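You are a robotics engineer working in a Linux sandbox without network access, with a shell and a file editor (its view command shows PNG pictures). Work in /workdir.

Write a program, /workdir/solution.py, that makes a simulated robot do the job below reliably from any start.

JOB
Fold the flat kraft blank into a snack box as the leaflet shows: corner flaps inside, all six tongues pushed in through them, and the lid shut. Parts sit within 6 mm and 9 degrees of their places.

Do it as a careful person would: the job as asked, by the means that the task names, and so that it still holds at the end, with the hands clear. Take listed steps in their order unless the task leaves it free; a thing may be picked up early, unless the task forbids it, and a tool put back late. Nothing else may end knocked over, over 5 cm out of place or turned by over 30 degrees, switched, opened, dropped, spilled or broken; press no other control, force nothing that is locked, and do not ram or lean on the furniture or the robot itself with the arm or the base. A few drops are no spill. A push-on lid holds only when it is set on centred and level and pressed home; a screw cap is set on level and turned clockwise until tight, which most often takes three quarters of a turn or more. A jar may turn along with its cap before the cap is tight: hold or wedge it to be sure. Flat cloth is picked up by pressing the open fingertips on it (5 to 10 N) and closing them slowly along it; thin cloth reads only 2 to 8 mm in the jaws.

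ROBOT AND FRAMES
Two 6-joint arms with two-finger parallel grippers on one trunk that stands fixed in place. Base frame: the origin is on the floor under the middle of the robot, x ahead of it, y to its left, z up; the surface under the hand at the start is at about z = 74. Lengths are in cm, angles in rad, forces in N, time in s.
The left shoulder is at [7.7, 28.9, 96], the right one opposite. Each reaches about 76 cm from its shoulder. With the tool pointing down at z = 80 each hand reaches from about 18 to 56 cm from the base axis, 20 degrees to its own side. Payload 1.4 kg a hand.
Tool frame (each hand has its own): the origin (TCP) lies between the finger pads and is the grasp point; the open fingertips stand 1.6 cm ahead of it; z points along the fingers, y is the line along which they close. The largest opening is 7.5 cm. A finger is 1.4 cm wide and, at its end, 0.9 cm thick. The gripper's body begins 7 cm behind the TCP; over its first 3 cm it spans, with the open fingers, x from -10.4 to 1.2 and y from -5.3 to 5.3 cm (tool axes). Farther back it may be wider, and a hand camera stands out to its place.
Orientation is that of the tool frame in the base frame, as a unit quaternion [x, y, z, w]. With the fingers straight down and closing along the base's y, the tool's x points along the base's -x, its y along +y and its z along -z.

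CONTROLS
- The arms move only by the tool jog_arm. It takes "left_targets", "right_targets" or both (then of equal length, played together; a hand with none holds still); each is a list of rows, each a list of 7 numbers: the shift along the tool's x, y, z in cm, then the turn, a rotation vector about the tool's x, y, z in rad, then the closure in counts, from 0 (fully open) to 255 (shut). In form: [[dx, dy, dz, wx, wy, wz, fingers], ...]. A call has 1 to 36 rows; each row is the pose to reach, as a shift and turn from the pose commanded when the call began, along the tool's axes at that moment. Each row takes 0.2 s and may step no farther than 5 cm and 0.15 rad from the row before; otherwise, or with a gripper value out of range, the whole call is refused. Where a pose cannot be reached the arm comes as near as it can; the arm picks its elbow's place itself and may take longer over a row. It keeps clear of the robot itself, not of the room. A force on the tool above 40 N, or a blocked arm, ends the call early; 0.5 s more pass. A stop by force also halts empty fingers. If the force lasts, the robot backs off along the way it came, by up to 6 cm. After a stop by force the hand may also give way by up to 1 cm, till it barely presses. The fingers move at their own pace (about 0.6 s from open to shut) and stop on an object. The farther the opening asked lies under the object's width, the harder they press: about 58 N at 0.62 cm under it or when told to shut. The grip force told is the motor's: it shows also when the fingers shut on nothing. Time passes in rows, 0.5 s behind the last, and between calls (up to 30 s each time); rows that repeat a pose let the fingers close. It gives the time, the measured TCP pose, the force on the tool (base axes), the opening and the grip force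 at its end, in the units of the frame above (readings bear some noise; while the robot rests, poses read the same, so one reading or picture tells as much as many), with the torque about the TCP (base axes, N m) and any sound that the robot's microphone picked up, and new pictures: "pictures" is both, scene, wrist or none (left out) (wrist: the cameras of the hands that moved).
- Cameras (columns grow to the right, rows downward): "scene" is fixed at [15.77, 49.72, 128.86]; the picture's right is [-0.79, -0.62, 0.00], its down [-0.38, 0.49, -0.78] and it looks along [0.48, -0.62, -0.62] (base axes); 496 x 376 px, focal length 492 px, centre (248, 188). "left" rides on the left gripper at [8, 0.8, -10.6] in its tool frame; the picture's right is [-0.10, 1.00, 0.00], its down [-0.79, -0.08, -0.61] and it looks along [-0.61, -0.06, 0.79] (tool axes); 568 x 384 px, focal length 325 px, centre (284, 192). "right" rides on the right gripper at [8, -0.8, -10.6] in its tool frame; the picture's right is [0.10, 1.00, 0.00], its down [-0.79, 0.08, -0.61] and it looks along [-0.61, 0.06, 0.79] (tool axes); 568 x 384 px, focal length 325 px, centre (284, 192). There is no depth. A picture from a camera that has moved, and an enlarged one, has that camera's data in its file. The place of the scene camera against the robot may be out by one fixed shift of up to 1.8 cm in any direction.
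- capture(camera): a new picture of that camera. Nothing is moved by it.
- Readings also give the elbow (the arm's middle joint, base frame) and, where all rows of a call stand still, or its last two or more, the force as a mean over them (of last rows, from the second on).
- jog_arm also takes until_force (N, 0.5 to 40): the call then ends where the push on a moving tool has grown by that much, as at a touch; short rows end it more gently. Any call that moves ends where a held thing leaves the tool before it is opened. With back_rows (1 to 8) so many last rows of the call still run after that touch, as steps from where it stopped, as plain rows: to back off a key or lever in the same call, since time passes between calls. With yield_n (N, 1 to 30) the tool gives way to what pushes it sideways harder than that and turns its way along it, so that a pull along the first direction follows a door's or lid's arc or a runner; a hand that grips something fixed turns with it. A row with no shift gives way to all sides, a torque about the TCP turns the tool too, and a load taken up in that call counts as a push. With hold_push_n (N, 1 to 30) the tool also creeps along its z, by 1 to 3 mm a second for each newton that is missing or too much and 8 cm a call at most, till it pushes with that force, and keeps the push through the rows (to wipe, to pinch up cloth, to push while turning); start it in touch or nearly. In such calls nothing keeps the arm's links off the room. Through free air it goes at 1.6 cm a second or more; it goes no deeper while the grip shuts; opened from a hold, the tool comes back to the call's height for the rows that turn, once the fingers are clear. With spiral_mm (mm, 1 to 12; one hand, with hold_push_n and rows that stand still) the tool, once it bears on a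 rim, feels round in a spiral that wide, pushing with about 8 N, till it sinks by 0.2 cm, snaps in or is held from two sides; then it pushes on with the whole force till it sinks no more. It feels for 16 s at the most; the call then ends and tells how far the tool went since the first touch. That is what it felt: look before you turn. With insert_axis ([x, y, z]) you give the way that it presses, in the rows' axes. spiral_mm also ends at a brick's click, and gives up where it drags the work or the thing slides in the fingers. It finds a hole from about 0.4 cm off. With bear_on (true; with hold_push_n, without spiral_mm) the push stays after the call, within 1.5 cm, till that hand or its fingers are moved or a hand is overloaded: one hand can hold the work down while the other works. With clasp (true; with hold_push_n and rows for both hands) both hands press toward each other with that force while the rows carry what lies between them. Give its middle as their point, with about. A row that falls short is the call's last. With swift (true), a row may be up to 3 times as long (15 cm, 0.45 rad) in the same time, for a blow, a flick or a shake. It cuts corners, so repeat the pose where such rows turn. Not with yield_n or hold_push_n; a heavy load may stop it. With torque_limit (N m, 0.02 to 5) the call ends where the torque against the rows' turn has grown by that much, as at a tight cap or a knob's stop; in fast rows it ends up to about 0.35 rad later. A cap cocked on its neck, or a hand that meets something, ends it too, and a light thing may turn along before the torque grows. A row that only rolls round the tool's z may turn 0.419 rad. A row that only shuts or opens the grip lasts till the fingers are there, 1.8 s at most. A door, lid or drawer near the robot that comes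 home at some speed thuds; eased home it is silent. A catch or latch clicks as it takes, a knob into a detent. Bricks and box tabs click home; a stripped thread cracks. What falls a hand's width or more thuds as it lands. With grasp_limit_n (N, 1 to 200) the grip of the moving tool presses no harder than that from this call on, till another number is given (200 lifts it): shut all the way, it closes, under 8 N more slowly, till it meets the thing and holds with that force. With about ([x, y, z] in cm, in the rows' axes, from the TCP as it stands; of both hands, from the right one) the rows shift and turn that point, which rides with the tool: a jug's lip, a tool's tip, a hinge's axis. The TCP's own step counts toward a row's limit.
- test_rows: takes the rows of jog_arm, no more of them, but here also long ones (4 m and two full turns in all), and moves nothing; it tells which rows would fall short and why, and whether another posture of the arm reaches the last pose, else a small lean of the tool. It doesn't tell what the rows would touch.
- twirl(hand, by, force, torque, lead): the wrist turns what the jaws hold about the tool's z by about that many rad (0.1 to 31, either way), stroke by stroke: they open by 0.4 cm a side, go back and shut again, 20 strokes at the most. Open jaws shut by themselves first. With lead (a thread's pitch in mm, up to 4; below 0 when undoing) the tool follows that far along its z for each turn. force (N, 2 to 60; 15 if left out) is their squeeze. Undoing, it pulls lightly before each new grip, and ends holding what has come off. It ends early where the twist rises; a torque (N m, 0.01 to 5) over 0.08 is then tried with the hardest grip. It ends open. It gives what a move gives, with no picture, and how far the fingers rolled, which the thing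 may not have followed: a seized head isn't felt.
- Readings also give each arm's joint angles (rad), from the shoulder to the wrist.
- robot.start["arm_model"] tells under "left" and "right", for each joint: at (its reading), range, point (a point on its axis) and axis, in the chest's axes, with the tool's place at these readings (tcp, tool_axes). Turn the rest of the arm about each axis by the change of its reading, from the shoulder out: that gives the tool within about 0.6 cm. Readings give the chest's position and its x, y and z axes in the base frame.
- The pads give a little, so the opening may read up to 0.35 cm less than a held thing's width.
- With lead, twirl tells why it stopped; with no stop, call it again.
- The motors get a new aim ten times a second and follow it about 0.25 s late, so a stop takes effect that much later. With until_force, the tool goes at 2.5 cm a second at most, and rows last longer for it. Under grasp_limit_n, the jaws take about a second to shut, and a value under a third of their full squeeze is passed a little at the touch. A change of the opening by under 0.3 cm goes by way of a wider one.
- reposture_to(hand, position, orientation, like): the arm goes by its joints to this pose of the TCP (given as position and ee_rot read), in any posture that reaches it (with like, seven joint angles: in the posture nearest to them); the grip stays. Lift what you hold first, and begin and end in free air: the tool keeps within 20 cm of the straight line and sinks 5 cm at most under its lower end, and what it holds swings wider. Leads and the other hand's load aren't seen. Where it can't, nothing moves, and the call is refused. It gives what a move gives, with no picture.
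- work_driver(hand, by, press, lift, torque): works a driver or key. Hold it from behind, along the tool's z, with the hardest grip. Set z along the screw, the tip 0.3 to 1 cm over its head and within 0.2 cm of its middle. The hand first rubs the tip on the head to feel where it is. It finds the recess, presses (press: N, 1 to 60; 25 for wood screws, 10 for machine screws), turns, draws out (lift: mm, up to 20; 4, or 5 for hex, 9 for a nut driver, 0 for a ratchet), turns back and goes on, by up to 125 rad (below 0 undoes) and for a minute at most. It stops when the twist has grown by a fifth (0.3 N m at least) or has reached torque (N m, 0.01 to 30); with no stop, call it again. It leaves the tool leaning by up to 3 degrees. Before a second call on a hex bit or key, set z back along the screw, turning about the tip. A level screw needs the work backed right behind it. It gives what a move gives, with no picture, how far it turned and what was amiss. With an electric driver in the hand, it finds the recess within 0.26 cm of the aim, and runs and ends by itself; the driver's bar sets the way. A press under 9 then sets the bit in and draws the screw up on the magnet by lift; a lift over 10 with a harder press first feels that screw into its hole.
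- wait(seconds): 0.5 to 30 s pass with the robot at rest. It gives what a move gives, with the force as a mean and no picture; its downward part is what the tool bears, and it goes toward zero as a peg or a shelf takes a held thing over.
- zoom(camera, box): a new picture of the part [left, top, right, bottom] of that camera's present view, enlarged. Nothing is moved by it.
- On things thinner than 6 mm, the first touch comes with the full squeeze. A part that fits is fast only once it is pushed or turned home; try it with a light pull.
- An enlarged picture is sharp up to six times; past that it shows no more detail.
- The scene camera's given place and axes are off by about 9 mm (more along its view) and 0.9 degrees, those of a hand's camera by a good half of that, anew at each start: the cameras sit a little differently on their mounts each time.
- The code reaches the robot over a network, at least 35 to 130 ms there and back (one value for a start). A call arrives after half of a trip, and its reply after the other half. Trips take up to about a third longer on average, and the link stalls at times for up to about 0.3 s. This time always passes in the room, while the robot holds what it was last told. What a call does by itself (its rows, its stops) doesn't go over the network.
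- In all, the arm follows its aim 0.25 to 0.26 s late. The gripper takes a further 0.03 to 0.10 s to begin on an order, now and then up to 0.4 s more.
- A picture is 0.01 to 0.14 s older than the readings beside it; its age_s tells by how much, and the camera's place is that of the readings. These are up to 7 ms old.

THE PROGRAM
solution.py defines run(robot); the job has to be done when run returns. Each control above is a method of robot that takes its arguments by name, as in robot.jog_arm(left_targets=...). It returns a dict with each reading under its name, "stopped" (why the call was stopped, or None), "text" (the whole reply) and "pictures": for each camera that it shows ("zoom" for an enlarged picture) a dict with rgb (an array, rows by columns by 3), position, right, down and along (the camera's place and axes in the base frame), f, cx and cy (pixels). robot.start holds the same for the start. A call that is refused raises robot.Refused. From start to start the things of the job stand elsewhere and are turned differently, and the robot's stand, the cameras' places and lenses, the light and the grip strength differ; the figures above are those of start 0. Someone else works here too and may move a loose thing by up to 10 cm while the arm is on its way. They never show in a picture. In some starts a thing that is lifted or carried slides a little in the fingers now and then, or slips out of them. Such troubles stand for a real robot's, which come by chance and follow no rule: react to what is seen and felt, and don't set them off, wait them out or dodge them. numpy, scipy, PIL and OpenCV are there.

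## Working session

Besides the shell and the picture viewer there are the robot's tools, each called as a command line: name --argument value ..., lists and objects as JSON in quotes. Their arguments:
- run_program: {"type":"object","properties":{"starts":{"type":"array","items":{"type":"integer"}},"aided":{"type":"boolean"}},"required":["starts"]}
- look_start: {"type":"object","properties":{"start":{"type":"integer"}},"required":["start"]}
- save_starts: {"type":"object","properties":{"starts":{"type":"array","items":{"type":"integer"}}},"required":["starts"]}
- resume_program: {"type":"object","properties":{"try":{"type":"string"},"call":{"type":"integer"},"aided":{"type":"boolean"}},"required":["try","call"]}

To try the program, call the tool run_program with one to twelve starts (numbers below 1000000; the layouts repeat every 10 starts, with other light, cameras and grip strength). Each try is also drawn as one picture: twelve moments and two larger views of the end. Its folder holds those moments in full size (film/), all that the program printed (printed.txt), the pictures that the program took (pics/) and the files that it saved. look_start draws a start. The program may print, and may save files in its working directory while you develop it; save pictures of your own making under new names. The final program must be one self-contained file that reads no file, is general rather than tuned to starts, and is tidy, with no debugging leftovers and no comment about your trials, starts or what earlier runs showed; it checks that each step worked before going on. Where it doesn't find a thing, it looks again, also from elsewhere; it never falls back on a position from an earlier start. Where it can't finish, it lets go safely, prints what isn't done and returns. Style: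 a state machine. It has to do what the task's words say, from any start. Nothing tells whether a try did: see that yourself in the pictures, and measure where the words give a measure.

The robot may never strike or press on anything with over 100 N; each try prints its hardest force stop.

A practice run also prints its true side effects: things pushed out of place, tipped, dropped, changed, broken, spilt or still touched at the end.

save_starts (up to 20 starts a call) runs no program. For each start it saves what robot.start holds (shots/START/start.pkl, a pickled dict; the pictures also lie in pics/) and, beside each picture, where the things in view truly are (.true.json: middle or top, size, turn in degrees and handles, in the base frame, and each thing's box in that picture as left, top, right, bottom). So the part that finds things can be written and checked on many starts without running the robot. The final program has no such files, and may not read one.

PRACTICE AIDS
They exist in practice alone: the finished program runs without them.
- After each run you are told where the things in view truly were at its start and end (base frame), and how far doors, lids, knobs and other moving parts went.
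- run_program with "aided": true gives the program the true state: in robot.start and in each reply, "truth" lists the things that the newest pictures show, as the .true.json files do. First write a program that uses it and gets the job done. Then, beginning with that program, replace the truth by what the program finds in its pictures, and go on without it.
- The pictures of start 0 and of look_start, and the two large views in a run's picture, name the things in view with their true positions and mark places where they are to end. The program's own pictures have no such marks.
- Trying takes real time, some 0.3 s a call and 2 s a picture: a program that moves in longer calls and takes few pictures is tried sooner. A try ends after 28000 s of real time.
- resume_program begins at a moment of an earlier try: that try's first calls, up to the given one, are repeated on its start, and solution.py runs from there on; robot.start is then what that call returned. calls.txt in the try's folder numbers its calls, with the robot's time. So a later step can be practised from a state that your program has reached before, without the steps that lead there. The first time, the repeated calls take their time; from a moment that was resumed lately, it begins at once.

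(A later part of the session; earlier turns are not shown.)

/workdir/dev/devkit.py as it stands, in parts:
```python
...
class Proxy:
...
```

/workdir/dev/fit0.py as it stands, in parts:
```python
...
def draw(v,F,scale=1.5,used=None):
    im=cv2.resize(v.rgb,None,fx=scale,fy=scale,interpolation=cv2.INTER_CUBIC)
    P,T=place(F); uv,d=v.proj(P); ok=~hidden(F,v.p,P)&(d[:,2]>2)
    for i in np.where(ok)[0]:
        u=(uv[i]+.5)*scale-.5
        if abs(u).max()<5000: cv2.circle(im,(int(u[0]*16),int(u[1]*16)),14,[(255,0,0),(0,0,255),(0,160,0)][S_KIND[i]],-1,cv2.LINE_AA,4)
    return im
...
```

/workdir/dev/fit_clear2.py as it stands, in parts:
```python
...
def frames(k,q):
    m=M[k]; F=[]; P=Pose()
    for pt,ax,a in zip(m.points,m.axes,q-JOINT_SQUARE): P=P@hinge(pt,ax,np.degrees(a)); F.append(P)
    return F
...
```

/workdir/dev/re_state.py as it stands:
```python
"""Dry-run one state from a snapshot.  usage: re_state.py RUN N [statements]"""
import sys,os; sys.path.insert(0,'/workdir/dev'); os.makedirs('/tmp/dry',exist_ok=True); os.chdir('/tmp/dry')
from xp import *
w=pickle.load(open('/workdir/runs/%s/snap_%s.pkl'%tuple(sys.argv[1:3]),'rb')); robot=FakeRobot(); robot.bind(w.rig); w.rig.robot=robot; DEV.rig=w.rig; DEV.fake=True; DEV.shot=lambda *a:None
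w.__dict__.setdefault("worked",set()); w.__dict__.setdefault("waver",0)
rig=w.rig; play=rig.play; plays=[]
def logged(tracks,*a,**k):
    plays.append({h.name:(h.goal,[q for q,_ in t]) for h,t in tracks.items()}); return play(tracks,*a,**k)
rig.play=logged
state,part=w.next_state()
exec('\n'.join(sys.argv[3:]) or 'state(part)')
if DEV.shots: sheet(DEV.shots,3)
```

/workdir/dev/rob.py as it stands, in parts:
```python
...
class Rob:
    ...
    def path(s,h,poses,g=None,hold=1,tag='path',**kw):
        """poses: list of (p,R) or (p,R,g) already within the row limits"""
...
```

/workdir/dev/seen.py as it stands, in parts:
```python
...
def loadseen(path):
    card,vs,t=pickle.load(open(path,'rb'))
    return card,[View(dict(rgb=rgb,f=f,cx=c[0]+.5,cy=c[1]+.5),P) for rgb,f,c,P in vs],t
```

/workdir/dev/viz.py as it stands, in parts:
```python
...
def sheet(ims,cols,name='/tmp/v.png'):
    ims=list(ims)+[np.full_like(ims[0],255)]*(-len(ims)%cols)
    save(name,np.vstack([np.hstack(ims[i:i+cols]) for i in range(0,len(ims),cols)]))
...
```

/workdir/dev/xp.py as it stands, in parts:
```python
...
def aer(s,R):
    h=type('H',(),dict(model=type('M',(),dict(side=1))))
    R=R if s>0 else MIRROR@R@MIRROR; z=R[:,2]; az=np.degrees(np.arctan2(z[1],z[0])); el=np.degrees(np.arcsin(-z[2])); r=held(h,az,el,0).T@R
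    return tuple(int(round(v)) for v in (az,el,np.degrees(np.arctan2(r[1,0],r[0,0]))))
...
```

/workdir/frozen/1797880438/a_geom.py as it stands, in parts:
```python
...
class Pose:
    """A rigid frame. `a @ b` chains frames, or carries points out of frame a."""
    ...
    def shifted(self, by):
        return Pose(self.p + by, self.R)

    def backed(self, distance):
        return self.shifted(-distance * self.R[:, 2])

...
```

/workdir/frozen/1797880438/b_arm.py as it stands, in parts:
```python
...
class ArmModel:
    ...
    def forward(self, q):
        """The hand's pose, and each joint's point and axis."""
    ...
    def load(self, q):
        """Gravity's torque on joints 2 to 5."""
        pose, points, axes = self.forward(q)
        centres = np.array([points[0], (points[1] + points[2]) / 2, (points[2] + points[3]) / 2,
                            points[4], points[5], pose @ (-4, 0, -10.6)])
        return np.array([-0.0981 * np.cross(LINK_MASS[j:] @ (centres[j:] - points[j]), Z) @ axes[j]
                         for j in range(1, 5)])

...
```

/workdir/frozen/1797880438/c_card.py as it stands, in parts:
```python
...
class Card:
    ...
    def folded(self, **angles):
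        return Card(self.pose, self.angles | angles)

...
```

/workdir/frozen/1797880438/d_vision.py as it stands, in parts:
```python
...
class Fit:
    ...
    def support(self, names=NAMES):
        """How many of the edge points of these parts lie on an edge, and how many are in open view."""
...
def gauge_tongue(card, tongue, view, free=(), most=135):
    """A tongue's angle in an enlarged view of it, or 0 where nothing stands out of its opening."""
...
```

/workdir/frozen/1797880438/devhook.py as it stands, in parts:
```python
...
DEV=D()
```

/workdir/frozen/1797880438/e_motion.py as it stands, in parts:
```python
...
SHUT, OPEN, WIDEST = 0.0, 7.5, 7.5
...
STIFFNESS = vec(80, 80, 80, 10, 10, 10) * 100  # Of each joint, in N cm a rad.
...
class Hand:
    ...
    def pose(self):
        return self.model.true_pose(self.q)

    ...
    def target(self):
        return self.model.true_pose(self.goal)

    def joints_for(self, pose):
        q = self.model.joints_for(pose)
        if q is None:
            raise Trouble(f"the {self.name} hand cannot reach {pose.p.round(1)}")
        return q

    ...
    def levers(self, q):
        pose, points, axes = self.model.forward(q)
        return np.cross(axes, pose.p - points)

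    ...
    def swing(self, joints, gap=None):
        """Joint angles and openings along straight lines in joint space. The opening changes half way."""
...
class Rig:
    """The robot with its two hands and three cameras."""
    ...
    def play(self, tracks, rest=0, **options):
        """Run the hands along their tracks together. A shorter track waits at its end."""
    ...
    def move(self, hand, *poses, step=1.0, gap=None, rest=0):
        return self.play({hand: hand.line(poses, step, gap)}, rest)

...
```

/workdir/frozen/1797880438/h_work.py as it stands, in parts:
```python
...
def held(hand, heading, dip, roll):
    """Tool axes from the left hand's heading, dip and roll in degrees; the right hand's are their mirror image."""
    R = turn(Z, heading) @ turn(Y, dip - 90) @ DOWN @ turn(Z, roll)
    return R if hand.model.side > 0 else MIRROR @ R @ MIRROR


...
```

View /tmp/m.png

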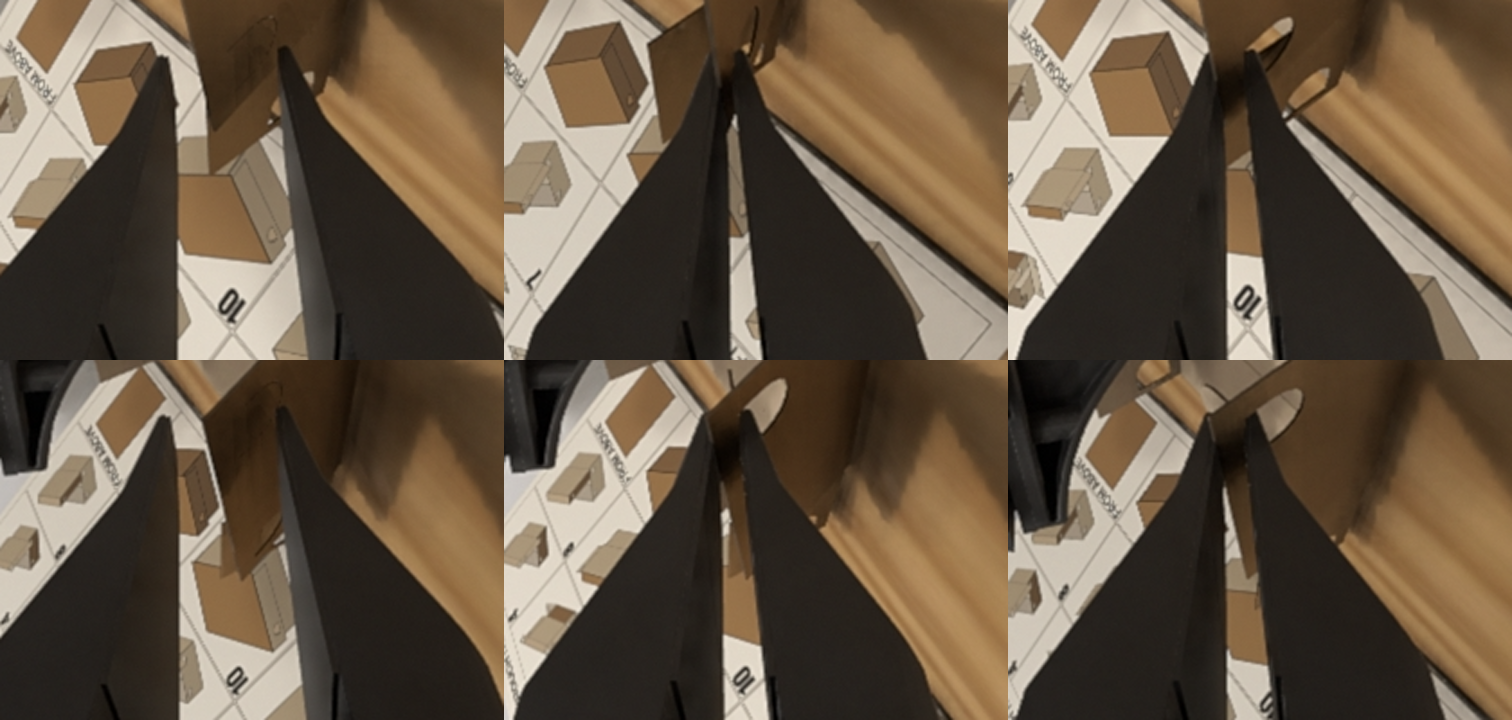

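```bash
cd /workdir; cat dev/seen.py; cat > dev/ev_gauge.py <<'E'
"""Evaluate gauge_tongue on stored zooms. usage: ev_gauge.py GLOB [stmts]"""
import sys; sys.path.insert(0,'/workdir/dev')
from xp import *; from seen import loadseen
import d_vision,re
opts={}; DEV.note=lambda *a:None
exec('\n'.join(sys.argv[2:]))
res={}
for f in sorted(glob.glob('/workdir/runs/'+sys.argv[1])):
    card,views,t=loadseen(f); n=re.search(r'zoom_(\w+)_\d+',f)[1]
    o=dict(free=('skirt'+n[-1],'lidflap'+n[-1],'lip'),most=75) if 'lid' in n else {}
    if n in t: res.setdefault(n,[]).append((f.split('start')[1][:2],t[n],gauge_tongue(card,n,views[0],**o|opts)-1.5))
for n,v in res.items(): print(n,*[f'{s}:{a:.0f}{b-a:+.0f}' for s,a,b in v])
E
python3 dev/ev_gauge.py '07*/zoom*pkl' "opts=dict(most=100)"
```

```text
from xp import *
def loadseen(path):
    card,vs,t=pickle.load(open(path,'rb'))
    return card,[View(dict(rgb=rgb,f=f,cx=c[0]+.5,cy=c[1]+.5),P) for rgb,f,c,P in vs],t
backtongueR 14:63-0 20:62+0 22:62+0 23:66-0 24:64+1 25:68-0 26:67+1 27:62+0 28:64+1 29:58+3
fronttongueR 14:53+0 14:53+1 14:19-20 14:28+1 14:19-20 14:19-1 14:19+2 20:61+1 22:64+1 23:67+0 24:65+1 25:69-1 26:65+1 27:62+1 28:23-3 28:25+2 28:26+4 28:26+0 28:51+2 28:57+2 29:59+2
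backtongueL 20:62-64 20:58-59 20:59-61 20:56-58 20:56-58 20:57-58 20:60-61 22:62+6 22:63-0 22:63+4 22:60-61 22:54+6 22:60+1 22:65+4 23:24-10 23:27-14 23:67-0 24:63-2 25:62+3 26:41-43 26:42+3 26:64+0 26:56+3 26:53+4 27:62-64 27:58-60 27:59-61 27:54+3 27:57-58 27:59-60 27:57+1 28:60+5 29:71-4 29:71-2 29:70-4 29:70-3 29:70+5 29:70+5 29:66-2
fronttongueL 20:62+2 22:56+3 23:28-7 23:66-1 24:66-0 25:66+1 26:63+1 27:65-1 29:64-1
lidtongueL 26:41-7
lidtongueR 26:48-12
```

```bash
cd /workdir; cat > /tmp/z.py <<'E'
import sys; sys.path.insert(0,'/workdir/dev')
from xp import *; from seen import loadseen
import re
ims=[]
for g in sys.argv[1:]:
    f=sorted(glob.glob('/workdir/runs/'+g))[0]; card,views,t=loadseen(f); n=re.search(r'zoom_(\w+)_\d+',f)[1]; v=views[0]
    print(n,t.get(n),(card.frames[PARTS[n][0]].inv()@v.pose.p).round(1))
    ims.append(cv2.resize(v.rgb,(480,324),interpolation=cv2.INTER_AREA))
sheet(ims,3)
E
python3 /tmp/z.py 073_start20/zoom_backtongueL* 073_start27/zoom_backtongueL* 073_start24/zoom_backtongueL* 073_start20/zoom_fronttongueL* 073_start20/zoom_backtongueR* 073_start20/zoom_fronttongueR* 073_start26/zoom_lidtongueR* 073_start26/zoom_lidtongueL*
```

```text
backtongueL 62.1 [-26.5   6.7  24.3]
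backtongueL 62.1 [-26.9   6.4  24.1]
backtongueL 62.6 [-27.    7.6  23.4]
fronttongueL 62.3 [-26.5   6.7  24.3]
backtongueR 62.3 [20.2  9.2 26.9]
fronttongueR 61.3 [20.2  9.2 26.9]
lidtongueR 48.4 [31.4 24.9  6. ]
lidtongueL 41.4 [-30.7  24.8   8.5]
```

View /tmp/v.png

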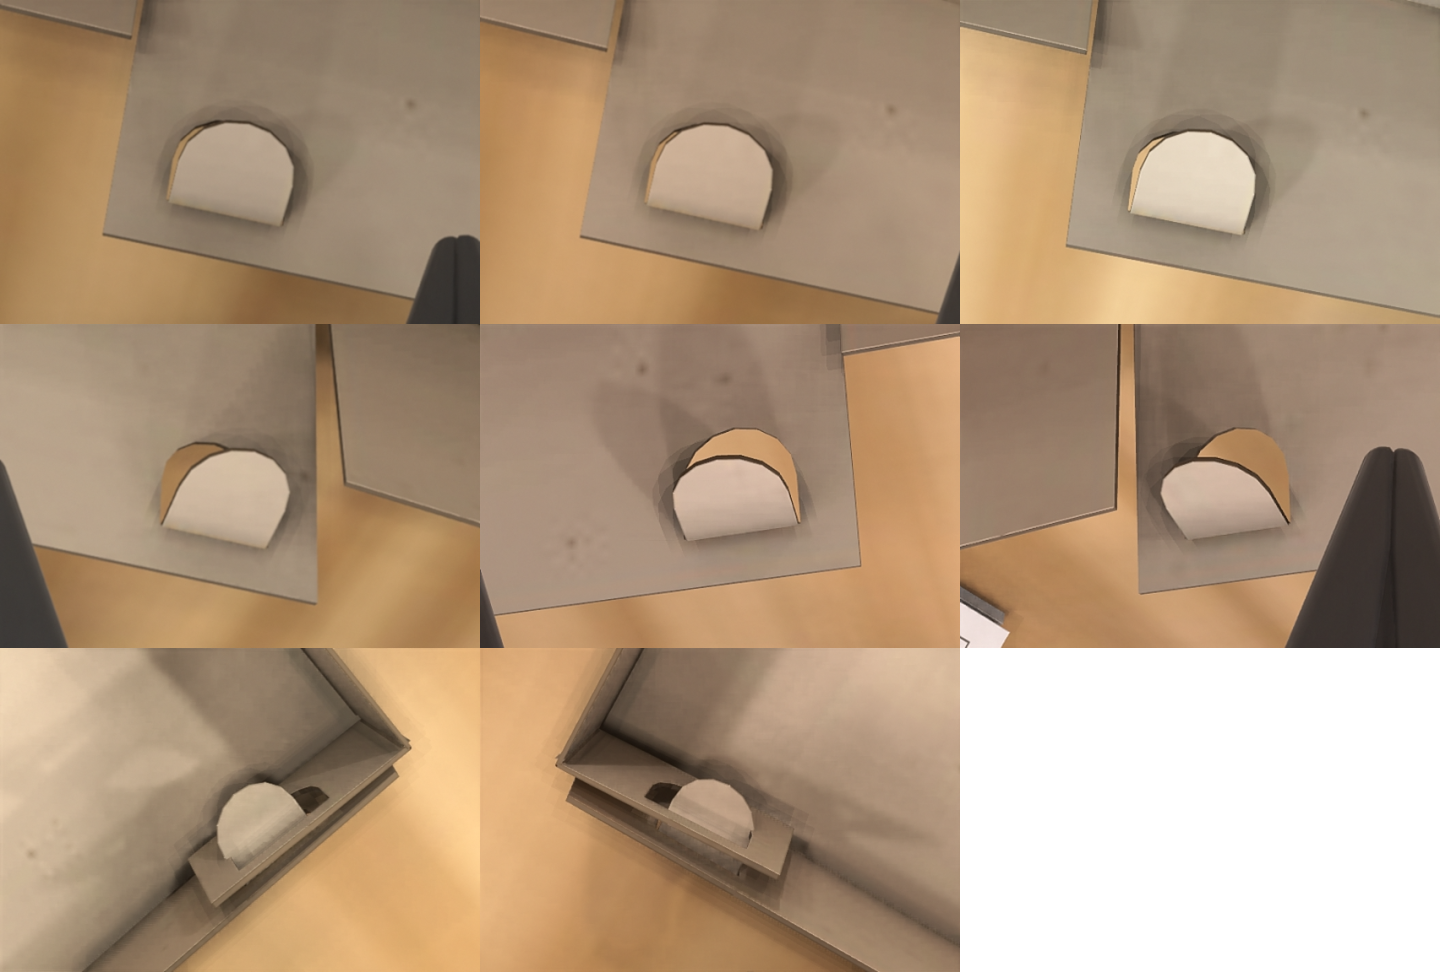

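```bash
cd /workdir; cat > /tmp/z2.py <<'E'
import sys; sys.path.insert(0,'/workdir/dev')
from xp import *; from seen import loadseen
import re,d_vision
ims=[]; F=d_vision.Fit; last=[]
class G(F):
    def __init__(s,*a,**k): F.__init__(s,*a,**k); last.append(s)
d_vision.Fit=G
for g in sys.argv[1:]:
  for f in sorted(glob.glob('/workdir/runs/'+g)):
    card,views,t=loadseen(f); n=re.search(r'zoom_(\w+)_\d+',f)[1]; v=views[0]; s=n[-1]
    ims.append(draw(v,card,.85))
    a=gauge_tongue(card,n,v,free=('skirt'+s,'lidflap'+s,'lip'),most=75); c=last[-1].card
    print(f[14:26],n,a,[(k,round(card.angles[k]),round(c.angles[k]),t.get(k)) for k in (n,'skirt'+s,'lidflap'+s,'lip')],last[-1].support())
    ims.append(draw(last[-1].views[0],c.folded(**{n:a}),.85)); ims.append(draw(last[-1].views[0],c.folded(**{n:t.get(n,0)}),.85))
sheet(ims,3)
E
python3 /tmp/z2.py '073_start2*/zoom_lidtongue*'
```

```text
   gauge lidtongueL 36 14.09
073_start26/ lidtongueL 36 [('lidtongueL', 38, 38, 41.4), ('skirtL', 85, 86, 85.6), ('lidflapL', 94, 95, 95.0), ('lip', 84, 84, 83.2)] (87, 98)
   gauge lidtongueR 38 12.61
073_start26/ lidtongueR 38 [('lidtongueR', 38, 38, 48.4), ('skirtR', 91, 90, 89.3), ('lidflapR', 95, 93, 94.4), ('lip', 83, 82, 82.9)] (73, 87)
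```

View /tmp/v.png

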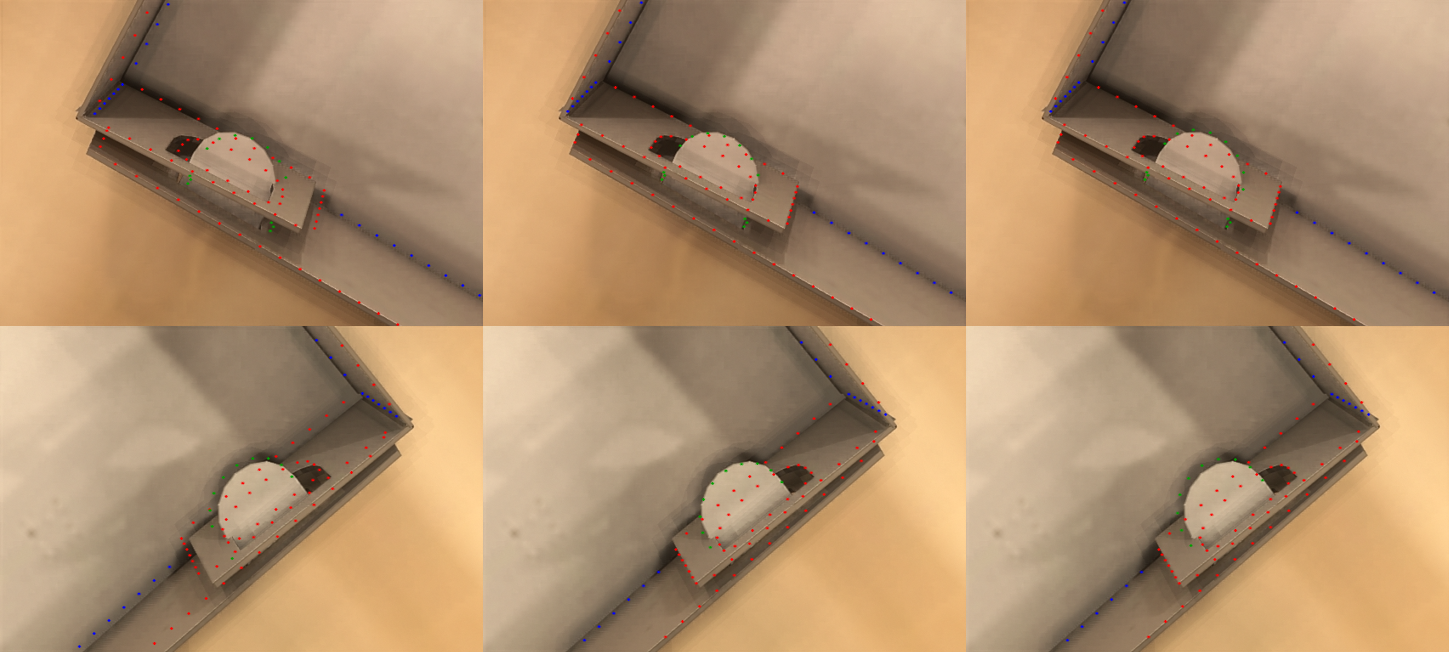

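```bash
cd /workdir; cat > /tmp/lead.txt <<'E'
pr=rig.press
def press(h,f):
    q=h.goal; lead=h.levers(q)@np.array(f,float)/STIFFNESS; k=MOST_LEAD/max(np.abs(lead)@LEVERS,MOST_LEAD); lead*=k; a,b=h.model.forward(q)[0].backed(TIP),h.model.forward(q+lead)[0].backed(TIP)
    if np.linalg.norm(f)>7: print('  press',h.name,np.round(f,1),'k %.2f'%k,aer(h.model.side,h.target.R),'shift %.2f angle %.3f'%a.gap(b),lead,'q',q,'cmd',b.p)
    return pr(h,f)
rig.press=press; DEV.verbose=False; DEV.note=lambda *a:None
state(part)
E
for a in "073_start21 132" "073_start21 151" "073_start22 127" "073_start24 127" "073_start20 130" "071_start10 131"; do echo $a; python3 dev/re_state.py $a "$(cat /tmp/lead.txt)" 2>&1 | tail -3; done; sed -n '132,142p' runs/073_start21/calls.txt;  grep -A12 "^STATE 394" runs/073_start24/log.txt | cut -c1-250; grep -A12 "^STATE 400" runs/073_start25/log.txt | cut -c1-250;  grep -A14 "^STATE 659" runs/073_start28/log.txt | cut -c1-250
```

```text
073_start21 132
  press right [ -0.  -0. -12.] k 0.96 (-11, 48, -16) shift 11.14 angle 0.296 [ 0.    0.09  0.05  0.15 -0.02 -0.01] q [0.59 1.36 0.64 0.48 1.82 0.6 ] cmd [54.31  0.5  66.78]
073_start21 151
  press right [ -0.  -0. -12.] k 1.00 (-11, 55, -26) shift 10.30 angle 0.274 [ 0.    0.09  0.05  0.13 -0.01 -0.01] q [0.56 1.34 0.64 0.63 1.77 0.79] cmd [53.03 -0.57 67.74]
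073_start22 127
  press right [ -0.  -0. -12.] k 0.77 (-33, 44, 91) shift 10.63 angle 0.284 [ 0.    0.07  0.05  0.16 -0.04  0.03] q [ 0.65  1.2   1.16  0.02  1.66 -1.59] cmd [55.53  0.74 67.17]
073_start24 127
  press right [ -0.  -0. -12.] k 0.96 (-11, 51, -18) shift 11.01 angle 0.295 [ 0.    0.09  0.05  0.15 -0.02 -0.01] q [0.59 1.31 0.72 0.46 1.84 0.63] cmd [54.24  0.14 67.87]
073_start20 130
  press right [ -0.  -0. -12.] k 0.82 (-30, 45, 90) shift 10.03 angle 0.286 [ 0.    0.07  0.04  0.17 -0.04  0.03] q [ 0.6   0.96  1.66 -0.24  1.65 -1.54] cmd [50.6  -5.44 68.1 ]
071_start10 131
  press right [ -0.  -0. -12.] k 1.00 (-24, 64, -30) shift 8.34 angle 0.220 [ 0.    0.08  0.05  0.09  0.02 -0.01] q [0.47 1.23 0.8  0.69 1.62 0.56] cmd [52.18 -5.08 69.56]
132 240.1 s capture
133 243.1 s jog_arm
134 246.4 s jog_arm
135 248.0 s jog_arm
136 250.9 s jog_arm
137 251.6 s jog_arm
138 252.4 s jog_arm
139 253.4 s jog_arm
140 254.5 s jog_arm
141 256.1 s jog_arm
142 257.1 s jog_arm
STATE 394 roll_up  t=520 cpu=35
   edge 3 0.25 -0.17
   begun 0.15 -0.04
   risen -0.21 0.09
   unpinned floor=73.1 front=91.1 wallL=64.0 wallR=64.1 box=[48.7, 5.6] 90 t73 
   door floor=73.2 front=91.1 wallL=82.0 frontflapL=89.8 backflapL=103.6 box=[48.7, 5.6] 90 t73 
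  NOTE 425 None ['heard: thud, thud']
  SEEN 432 t=583 (361, 893) [52.8 -4.8] 90.0 floor=105? front=124? lid=-14? wallL=61? skirtL=11? lidflapL=3?
TROUBLE 432 the card is not to be seen < roll_up push_wall survey
roll up: the card is not to be seen
STATE 436 look_again  t=589 cpu=44
  SEEN 444 t=607 (314, 606) [52.6 -0.2] 91.6 floor=95? front=10? lid=87? lip=1? wallL=116? skirtL=11? lidflapL=4? wallR=69? frontflapR=88? skirtR=4?
TROUBLE 444 the card is not to be seen < look_again survey
STATE 400 roll_up  t=526 cpu=35
   edge 3 0.33 0.01
   begun 0.16 0.16
   risen -0.13 0.2
   unpinned floor=73.4 front=91.1 wallL=62.9 wallR=64.0 box=[43.4, -2.6] 90 t73 
   door floor=73.6 front=91.1 wallR=82.2 frontflapR=89.5 backflapR=104.4 box=[43.3, -2.6] 91 t74 
  NOTE 431 None ['heard: thud, thud']
  SEEN 439 t=590 (367, 694) [ 60.5 -12.6] 90.0 floor=126? front=132? lid=60? lip=7? backflapL=6? wallR=57?
TROUBLE 439 the card is not to be seen < roll_up push_wall survey
roll up: the card is not to be seen
STATE 443 look_again  t=597 cpu=46
  SEEN 451 t=613 (333, 841) [60.3  2.8] 91.4 floor=129? front=34? wallL=65? backflapL=90? wallR=-0? frontflapR=-2? backflapR=84?
TROUBLE 451 the card is not to be seen < look_again survey
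STATE 659 roll_up  t=815 cpu=53
   edge 0 0.72 4.8
   risen 0.07 4.06
   unpinned floor=0.1 front=? wallL=61.3 wallR=65.7 box=[49.5, 5.8] 84 t1 
   door floor=0.1 front=? wallL=61.3 frontflapL=? backflapL=85.7 box=[49.5, 5.8] 84 t1 
  SEEN 701 t=859 (1462, 1609) [49.   6.3] 84.2 floor=0 front=8? wallL=62 backtongueL=64(60) wallR=66 frontflapR=88? backflapR=87
STATE 701 roll_up  t=859 cpu=57
   edge 0 0.34 4.3
   risen -0.0 3.88
   unpinned floor=0.2 front=? wallL=61.5 wallR=65.8 box=[49.4, 5.8] 84 t1 
   door floor=0.2 front=? wallL=61.5 frontflapL=88.0 backflapL=85.7 box=[49.4, 5.8] 84 t1 
  SEEN 743 t=902 (1455, 1592) [48.9  6.3] 84.3 floor=1 front=7? wallL=62 backtongueL=64(60)
STATE 743 roll_up  t=902 cpu=62
   edge 0 0.37 4.3
   risen -0.01 3.94
```

```bash
cd /workdir; cat > solution.py <<'E'
import sys,traceback
sys.path.insert(0,'/workdir/dev')
from xp import *
import e_motion
e_motion.MOST_LEAD=99
def run(robot):
    rig=Rig(robot); rig.robot=Proxy(robot); h=rig.right
    o=pickle.load(open('/workdir/runs/073_start21/snap_132.pkl','rb')); h.model.cal=o.rig.right.model.cal; rig.left.model.cal=o.rig.left.model.cal
    rig.play({rig.left:rig.left.swing([rig.left.joints_for(Pose((28,36,97),DOWN))])})
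    for p,a in (((61,5,74.1),(-11,48,-16)),((60,4,74.1),(-11,55,-26)),((61,5,74.1),(-33,44,91)),((56,0,74.1),(-11,50,-20)),((48,-3,74.1),(-30,45,90)),((48,-3,74.1),(-45,65,-30))):
        P=Pose(p,held(h,*a))
        try:
            rig.play({h:h.swing([h.joints_for(P.shifted(5*Z))],SHUT)}); rig.move(h,P,step=.7); p0=h.pose.p; print(a,h.goal)
            for F in (6,9,11,13,15,17,20):
                h.push=h.pushing=vec(0,0,-F+2); h.push=vec(0,0,-F)
                try:
                    if F==6: h.pushing=0*Z; rig.press(h,-F*Z)
                    else: rig.play({h:[(h.goal,SHUT)]},1)
                finally:
                    cmd=h.model.forward(h.goal+h.trim+h.levers(h.goal)@vec(0,0,-F)/STIFFNESS)[0].backed(TIP)
                    print('  ',F,'dq',h.goal+h.trim+h.levers(h.goal)@vec(0,0,-F)/STIFFNESS-h.q,'gap',np.round(cmd.gap(h.reading),2),'slid',h.pose.p-p0,'f',h.force)
        except Trouble as e: print('T',str(e)[:80])
        rig.press(h,0*Z); rig.move(h,h.target.shifted(5*Z))
E
```

```text
(no output)
```

run_program --starts '[21]'

```text
start 21: the program ran to its end; ended at 84 s after 49 calls; force stops 0; side effects: none; picture: runs/074_start21/film.png
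truly, at the start (base frame, cm): kraft snack box middle [54.8, -3.7, 74.0], turned 19.0 degrees; kraft snack box left lid tongue middle [39.0, 13.8, 74.4], turned to -0.0 degrees (shut 36.0, open 0.0); kraft snack box left lid corner flap middle [38.0, 17.2, 74.3], turned to -0.0 degrees (shut 90.0, open 0.0); kraft snack box left lid skirt middle [40.5, 10.3, 74.3], turned to 12.0 degrees (shut 90.0, open 0.0); kraft snack box left back corner flap middle [44.1, 1.6, 74.0], turned to 0.0 degrees (shut 90.0, open 0.0); kraft snack box lid lip middle [46.6, 20.2, 74.4], turned to 12.0 degrees (shut 90.0, open 0.0); kraft snack box lid middle [49.0, 13.3, 74.0], turned to -0.0 degrees (shut 90.0, open 0.0); kraft snack box left back tongue middle [42.6, -3.8, 75.0], turned to -0.0 degrees (shut 65.0, open 0.0); kraft snack box left front tongue middle [45.2, -11.2, 75.0], turned to -0.0 degrees (shut 65.0, open 0.0); kraft snack box back wall middle [51.9, 4.7, 74.0], turned to -0.0 degrees (shut 90.0, open 0.0); kraft snack box left wall middle [45.5, -6.9, 74.7], turned to 12.0 degrees (shut 90.0, open 0.0); kraft snack box left front corner flap middle [48.5, -15.0, 74.7], turned to -0.0 degrees (shut 90.0, open 0.0); kraft snack box right lid tongue middle [56.5, 19.8, 74.4], turned to -0.0 degrees (shut 36.0, open 0.0); kraft snack box right lid skirt middle [57.4, 16.2, 74.3], turned to 12.0 degrees (shut 90.0, open 0.0); kraft snack box right lid corner flap middle [55.2, 23.1, 74.3], turned to -0.0 degrees (shut 90.0, open 0.0); large gold collar middle [53.5, -25.0, 75.7], turned -90.0 degrees
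truly, at the end (base frame, cm): kraft snack box middle [57.0, -2.5, 74.0], turned 20.0 degrees; kraft snack box left wall middle [47.6, -5.8, 74.3], turned to 4.3 degrees (shut 90.0, open 0.0); kraft snack box left back tongue middle [44.7, -2.7, 74.4], turned to 0.0 degrees (shut 65.0, open 0.0); kraft snack box left front tongue middle [47.3, -10.1, 74.4], turned to 0.0 degrees (shut 65.0, open 0.0); kraft snack box left back corner flap middle [46.2, 2.7, 74.1], turned to 0.1 degrees (shut 90.0, open 0.0); kraft snack box left front corner flap middle [50.8, -13.8, 74.7], turned to -0.1 degrees (shut 90.0, open 0.0); kraft snack box back wall middle [54.0, 5.9, 74.0], turned to -0.0 degrees (shut 90.0, open 0.0); kraft snack box front wall middle [59.9, -10.8, 74.7], turned to 11.8 degrees (shut 90.0, open 0.0); kraft snack box left lid skirt middle [42.5, 11.4, 74.3], turned to 12.0 degrees (shut 90.0, open 0.0); kraft snack box lid middle [51.0, 14.4, 74.0], turned to -0.0 degrees (shut 90.0, open 0.0); kraft snack box left lid tongue middle [41.0, 14.9, 74.4], turned to -0.0 degrees (shut 36.0, open 0.0); kraft snack box right back corner flap middle [62.1, 8.3, 74.1], turned to 0.4 degrees (shut 90.0, open 0.0); kraft snack box right wall middle [66.3, 0.8, 74.3], turned to 5.5 degrees (shut 90.0, open 0.0); large gold collar middle [53.5, -25.0, 75.7], turned -90.0 degrees; kraft snack box right back tongue middle [66.6, 5.1, 74.5], turned to 0.0 degrees (shut 65.0, open 0.0); kraft snack box right front corner flap middle [68.9, -7.4, 74.7], turned to -0.1 degrees (shut 90.0, open 0.0)
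truly, parts that move: kraft snack box left lid tongue turns from 36 (shut) to 0 (open) degrees: -0 at the start, -0 to -0 on the way, -0 at the end; kraft snack box left lid corner flap turns from 90 (shut) to 0 (open) degrees: -0 at the start, -0 to -0 on the way, -0 at the end; kraft snack box left lid skirt turns from 90 (shut) to 0 (open) degrees: 12 at the start, 12 to 12 on the way, 12 at the end; kraft snack box left back corner flap turns from 90 (shut) to 0 (open) degrees: 0 at the start, 0 to 0.1 on the way, 0.1 at the end; kraft snack box lid lip turns from 90 (shut) to 0 (open) degrees: 12 at the start, 12 to 12 on the way, 12 at the end; kraft snack box lid turns from 90 (shut) to 0 (open) degrees: -0 at the start, -0.1 to -0 on the way, -0 at the end; kraft snack box left back tongue turns from 65 (shut) to 0 (open) degrees: -0 at the start, -0 to -0 on the way, 0 at the end; kraft snack box left front tongue turns from 65 (shut) to 0 (open) degrees: -0 at the start, -0 to -0 on the way, 0 at the end
09  0.06  0.17 -0.01 -0.01] gap [11.22  0.32] slid [0.63 0.24 0.41] f [-0.8 -0.5 -0.9]
T a move ended early: stopped in row 2 (right hand): the arm was blocked (hand on 
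  NOTE 29 None ['stops so far: 4']
  NOTE 30 None ['stops so far: 4']
  NOTE 31 None ['stops so far: 4']
  NOTE 32 None ['stops so far: 4']
(-30, 45, 90) [ 0.68  0.81  2.08 -0.49  1.68 -1.43]
  NOTE 33 None ['stops so far: 4']
   6 dq [ 0.    0.07  0.01  0.05 -0.03  0.02] gap [5.07 0.13] slid [-0.06 -0.07 -0.17] f [-0.9 -0.5  8.5]
  NOTE 34 None ['stops so far: 4']
   9 dq [ 0.    0.09  0.01  0.11 -0.04  0.03] gap [7.38 0.21] slid [-0.16 -0.13 -0.32] f [0.6 0.6 8.6]
  NOTE 35 None ['stops so far: 4']
   11 dq [-0.    0.1   0.02  0.13 -0.05  0.04] gap [8.94 0.25] slid [-0.25 -0.12 -0.4 ] f [ 0.7  0.  11.6]
  NOTE 36 stopped in row 2 (right hand): the arm was blocked (hand on something outside); the commanded pose is now the measured one ['stops so far: 5', 'stopped in row 2 (right hand): the arm was blocked (hand on something outside); the commanded pose is now the measured one']
   13 dq [ 0.    0.08  0.05  0.22 -0.06  0.04] gap [11.2   0.35] slid [0.79 0.07 0.72] f [ 0.2  0.3 -1.4]
T a move ended early: stopped in row 2 (right hand): the arm was blocked (hand on 
  NOTE 37 None ['stops so far: 5']
  NOTE 38 None ['stops so far: 5']
  NOTE 39 None ['stops so far: 5']
  NOTE 40 None ['stops so far: 5']
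(-45, 65, -30) [0.49 0.9  1.48 0.38 1.43 0.28]
  NOTE 41 None ['stops so far: 5']
   6 dq [ 0.01  0.04  0.05 -0.06  0.03  0.  ] gap [3.2  0.05] slid [ 0.04 -0.22 -0.1 ] f [-5.  -2.7 12.5]
  NOTE 42 None ['stops so far: 5']
   9 dq [ 0.    0.05  0.06 -0.04  0.05 -0.  ] gap [4.72 0.09] slid [-0.1  -0.1  -0.11] f [-1.  -0.2 16.3]
  NOTE 43 None ['stops so far: 5']
   11 dq [ 0.    0.07  0.06 -0.02  0.05 -0.  ] gap [5.68 0.12] slid [-0.1  -0.17 -0.16] f [-1.4 -1.  18.6]
  NOTE 44 None ['stops so far: 5']
   13 dq [ 0.    0.08  0.07 -0.01  0.06 -0.01] gap [6.68 0.15] slid [-0.15 -0.14 -0.19] f [-1.2 -1.5 19.5]
  NOTE 45 None ['stops so far: 5']
   15 dq [ 0.    0.09  0.07  0.01  0.07 -0.01] gap [7.69 0.18] slid [-0.16 -0.16 -0.2 ] f [-1.3 -1.4 23. ]
  NOTE 46 None ['stops so far: 5']
   17 dq [ 0.    0.11  0.07  0.02  0.07 -0.01] gap [8.6  0.21] slid [-0.25 -0.2  -0.28] f [-1.1 -2.7 23.9]
  NOTE 47 None ['stops so far: 5']
   20 dq [ 0.    0.12  0.08  0.03  0.08 -0.01] gap [9.88 0.25] slid [-0.46 -0.31 -0.43] f [-2.2 -2.8 26.8]
  NOTE 48 None ['stops so far: 5']
  NOTE 49 None ['stops so far: 5']
```

```bash
cd /workdir; grep -v NOTE runs/074_start21/printed.txt | head -24 | cut -c1-140
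```

```text
(-11, 48, -16) [0.59 1.33 0.72 0.43 1.82 0.6 ]
   6 dq [ 0.    0.06  0.04  0.06 -0.01 -0.  ] gap [6.59 0.16] slid [-0.18  0.06 -0.22] f [8.3 6.3 6.1]
   9 dq [ 0.    0.07  0.07  0.09 -0.02 -0.  ] gap [9.2  0.23] slid [-0.19 -0.15 -0.45] f [-11.7  -6.7  11.6]
   11 dq [ 0.    0.09  0.05  0.15 -0.02 -0.01] gap [10.98  0.29] slid [0.48 0.39 0.34] f [ 3.8  2.6 -0.9]
T a move ended early: stopped in row 2 (right hand): the arm was blocked (hand on 
(-11, 55, -26) [0.56 1.37 0.58 0.64 1.77 0.78]
   6 dq [-0.    0.07  0.01  0.04  0.   -0.  ] gap [5.54 0.12] slid [-0.2  -0.07 -0.28] f [-0.2 -1.   8.8]
   9 dq [-0.    0.09  0.02  0.07 -0.   -0.  ] gap [7.95 0.19] slid [-0.27 -0.14 -0.38] f [-3.8 -1.7 12. ]
   11 dq [-0.    0.11  0.03  0.09  0.   -0.  ] gap [9.49 0.23] slid [-0.35 -0.22 -0.49] f [-7.5 -4.3 14.8]
   13 dq [ 0.    0.1   0.06  0.14 -0.   -0.01] gap [11.42  0.3 ] slid [0.46 0.43 0.41] f [ 4.9  2.8 -0.6]
T a move ended early: stopped in row 2 (right hand): the arm was blocked (hand on 
(-33, 44, 91) [ 0.63  1.19  1.22 -0.03  1.6  -1.53]
   6 dq [-0.    0.08 -0.01  0.09 -0.02  0.02] gap [6.96 0.17] slid [-0.28  0.2  -0.21] f [3.6 1.8 6.4]
   9 dq [ 0.    0.07  0.04  0.16 -0.03  0.03] gap [10.4   0.28] slid [0.44 0.37 0.65] f [ 1.2  0.5 -0.5]
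T a move ended early: stopped in row 2 (right hand): the arm was blocked (hand on 
(-11, 50, -20) [0.55 1.02 1.35 0.14 1.79 0.65]
   6 dq [-0.    0.06  0.04  0.03  0.01 -0.01] gap [5.52 0.12] slid [-0.04 -0.16 -0.17] f [1.6 1.9 8. ]
   9 dq [-0.    0.08  0.04  0.08  0.   -0.01] gap [7.9 0.2] slid [-0.04 -0.29 -0.25] f [ 1.1  3.  13.3]
   11 dq [-0.    0.1   0.04  0.1  -0.   -0.01] gap [9.39 0.24] slid [-0.19 -0.31 -0.34] f [ 1.9  1.4 14.6]
   13 dq [ 0.    0.09  0.06  0.17 -0.01 -0.01] gap [11.22  0.32] slid [0.63 0.24 0.41] f [-0.8 -0.5 -0.9]
T a move ended early: stopped in row 2 (right hand): the arm was blocked (hand on 
(-30, 45, 90) [ 0.68  0.81  2.08 -0.49  1.68 -1.43]
   6 dq [ 0.    0.07  0.01  0.05 -0.03  0.02] gap [5.07 0.13] slid [-0.06 -0.07 -0.17] f [-0.9 -0.5  8.5]
   9 dq [ 0.    0.09  0.01  0.11 -0.04  0.03] gap [7.38 0.21] slid [-0.16 -0.13 -0.32] f [0.6 0.6 8.6]
```

```bash
cd /workdir; ls; wc -l src/*.py; ls dev; ls -d 07* runs/07* 2>/dev/null | head -30
```

```text
dev
frozen
pics
runs
shots
solution.py
src
start0
    89 src/a_geom.py
   104 src/b_arm.py
   149 src/c_card.py
   257 src/d_vision.py
    90 src/devhook.py
   180 src/e_motion.py
   103 src/f_calib.py
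   225 src/g_plan.py
   542 src/h_work.py
   391 src/i_job.py
  2130 total
__pycache__
an_cal.py
an_err.py
an_tip.py
clear_data.pkl
clear_samples.pkl
clearlib.py
des.py
devkit.py
dry.py
dry2.py
ed.py
ev_gauge.py
exp_flap.py
exp_hook.py
exp_latch.py
exp_place.py
exp_side.py
fit0.py
fit_clear.py
fit_clear2.py
gen_clear.py
go.py
kin.py
lg.sh
model.py
mont.py
ops.py
pr.sh
re_seen.py
re_state.py
rob.py
s069.py
scan.py
seen.py
st.sh
top.py
viz.py
xp.py
runs/070_start13
runs/071_start10
runs/071_start11
runs/071_start12
runs/071_start13
runs/071_start14
runs/071_start15
runs/071_start16
runs/071_start17
runs/071_start18
runs/071_start19
runs/072_start14
runs/073_start20
runs/073_start21
runs/073_start22
runs/073_start23
runs/073_start24
runs/073_start25
runs/073_start26
runs/073_start27
runs/073_start28
runs/073_start29
runs/074_start21
```

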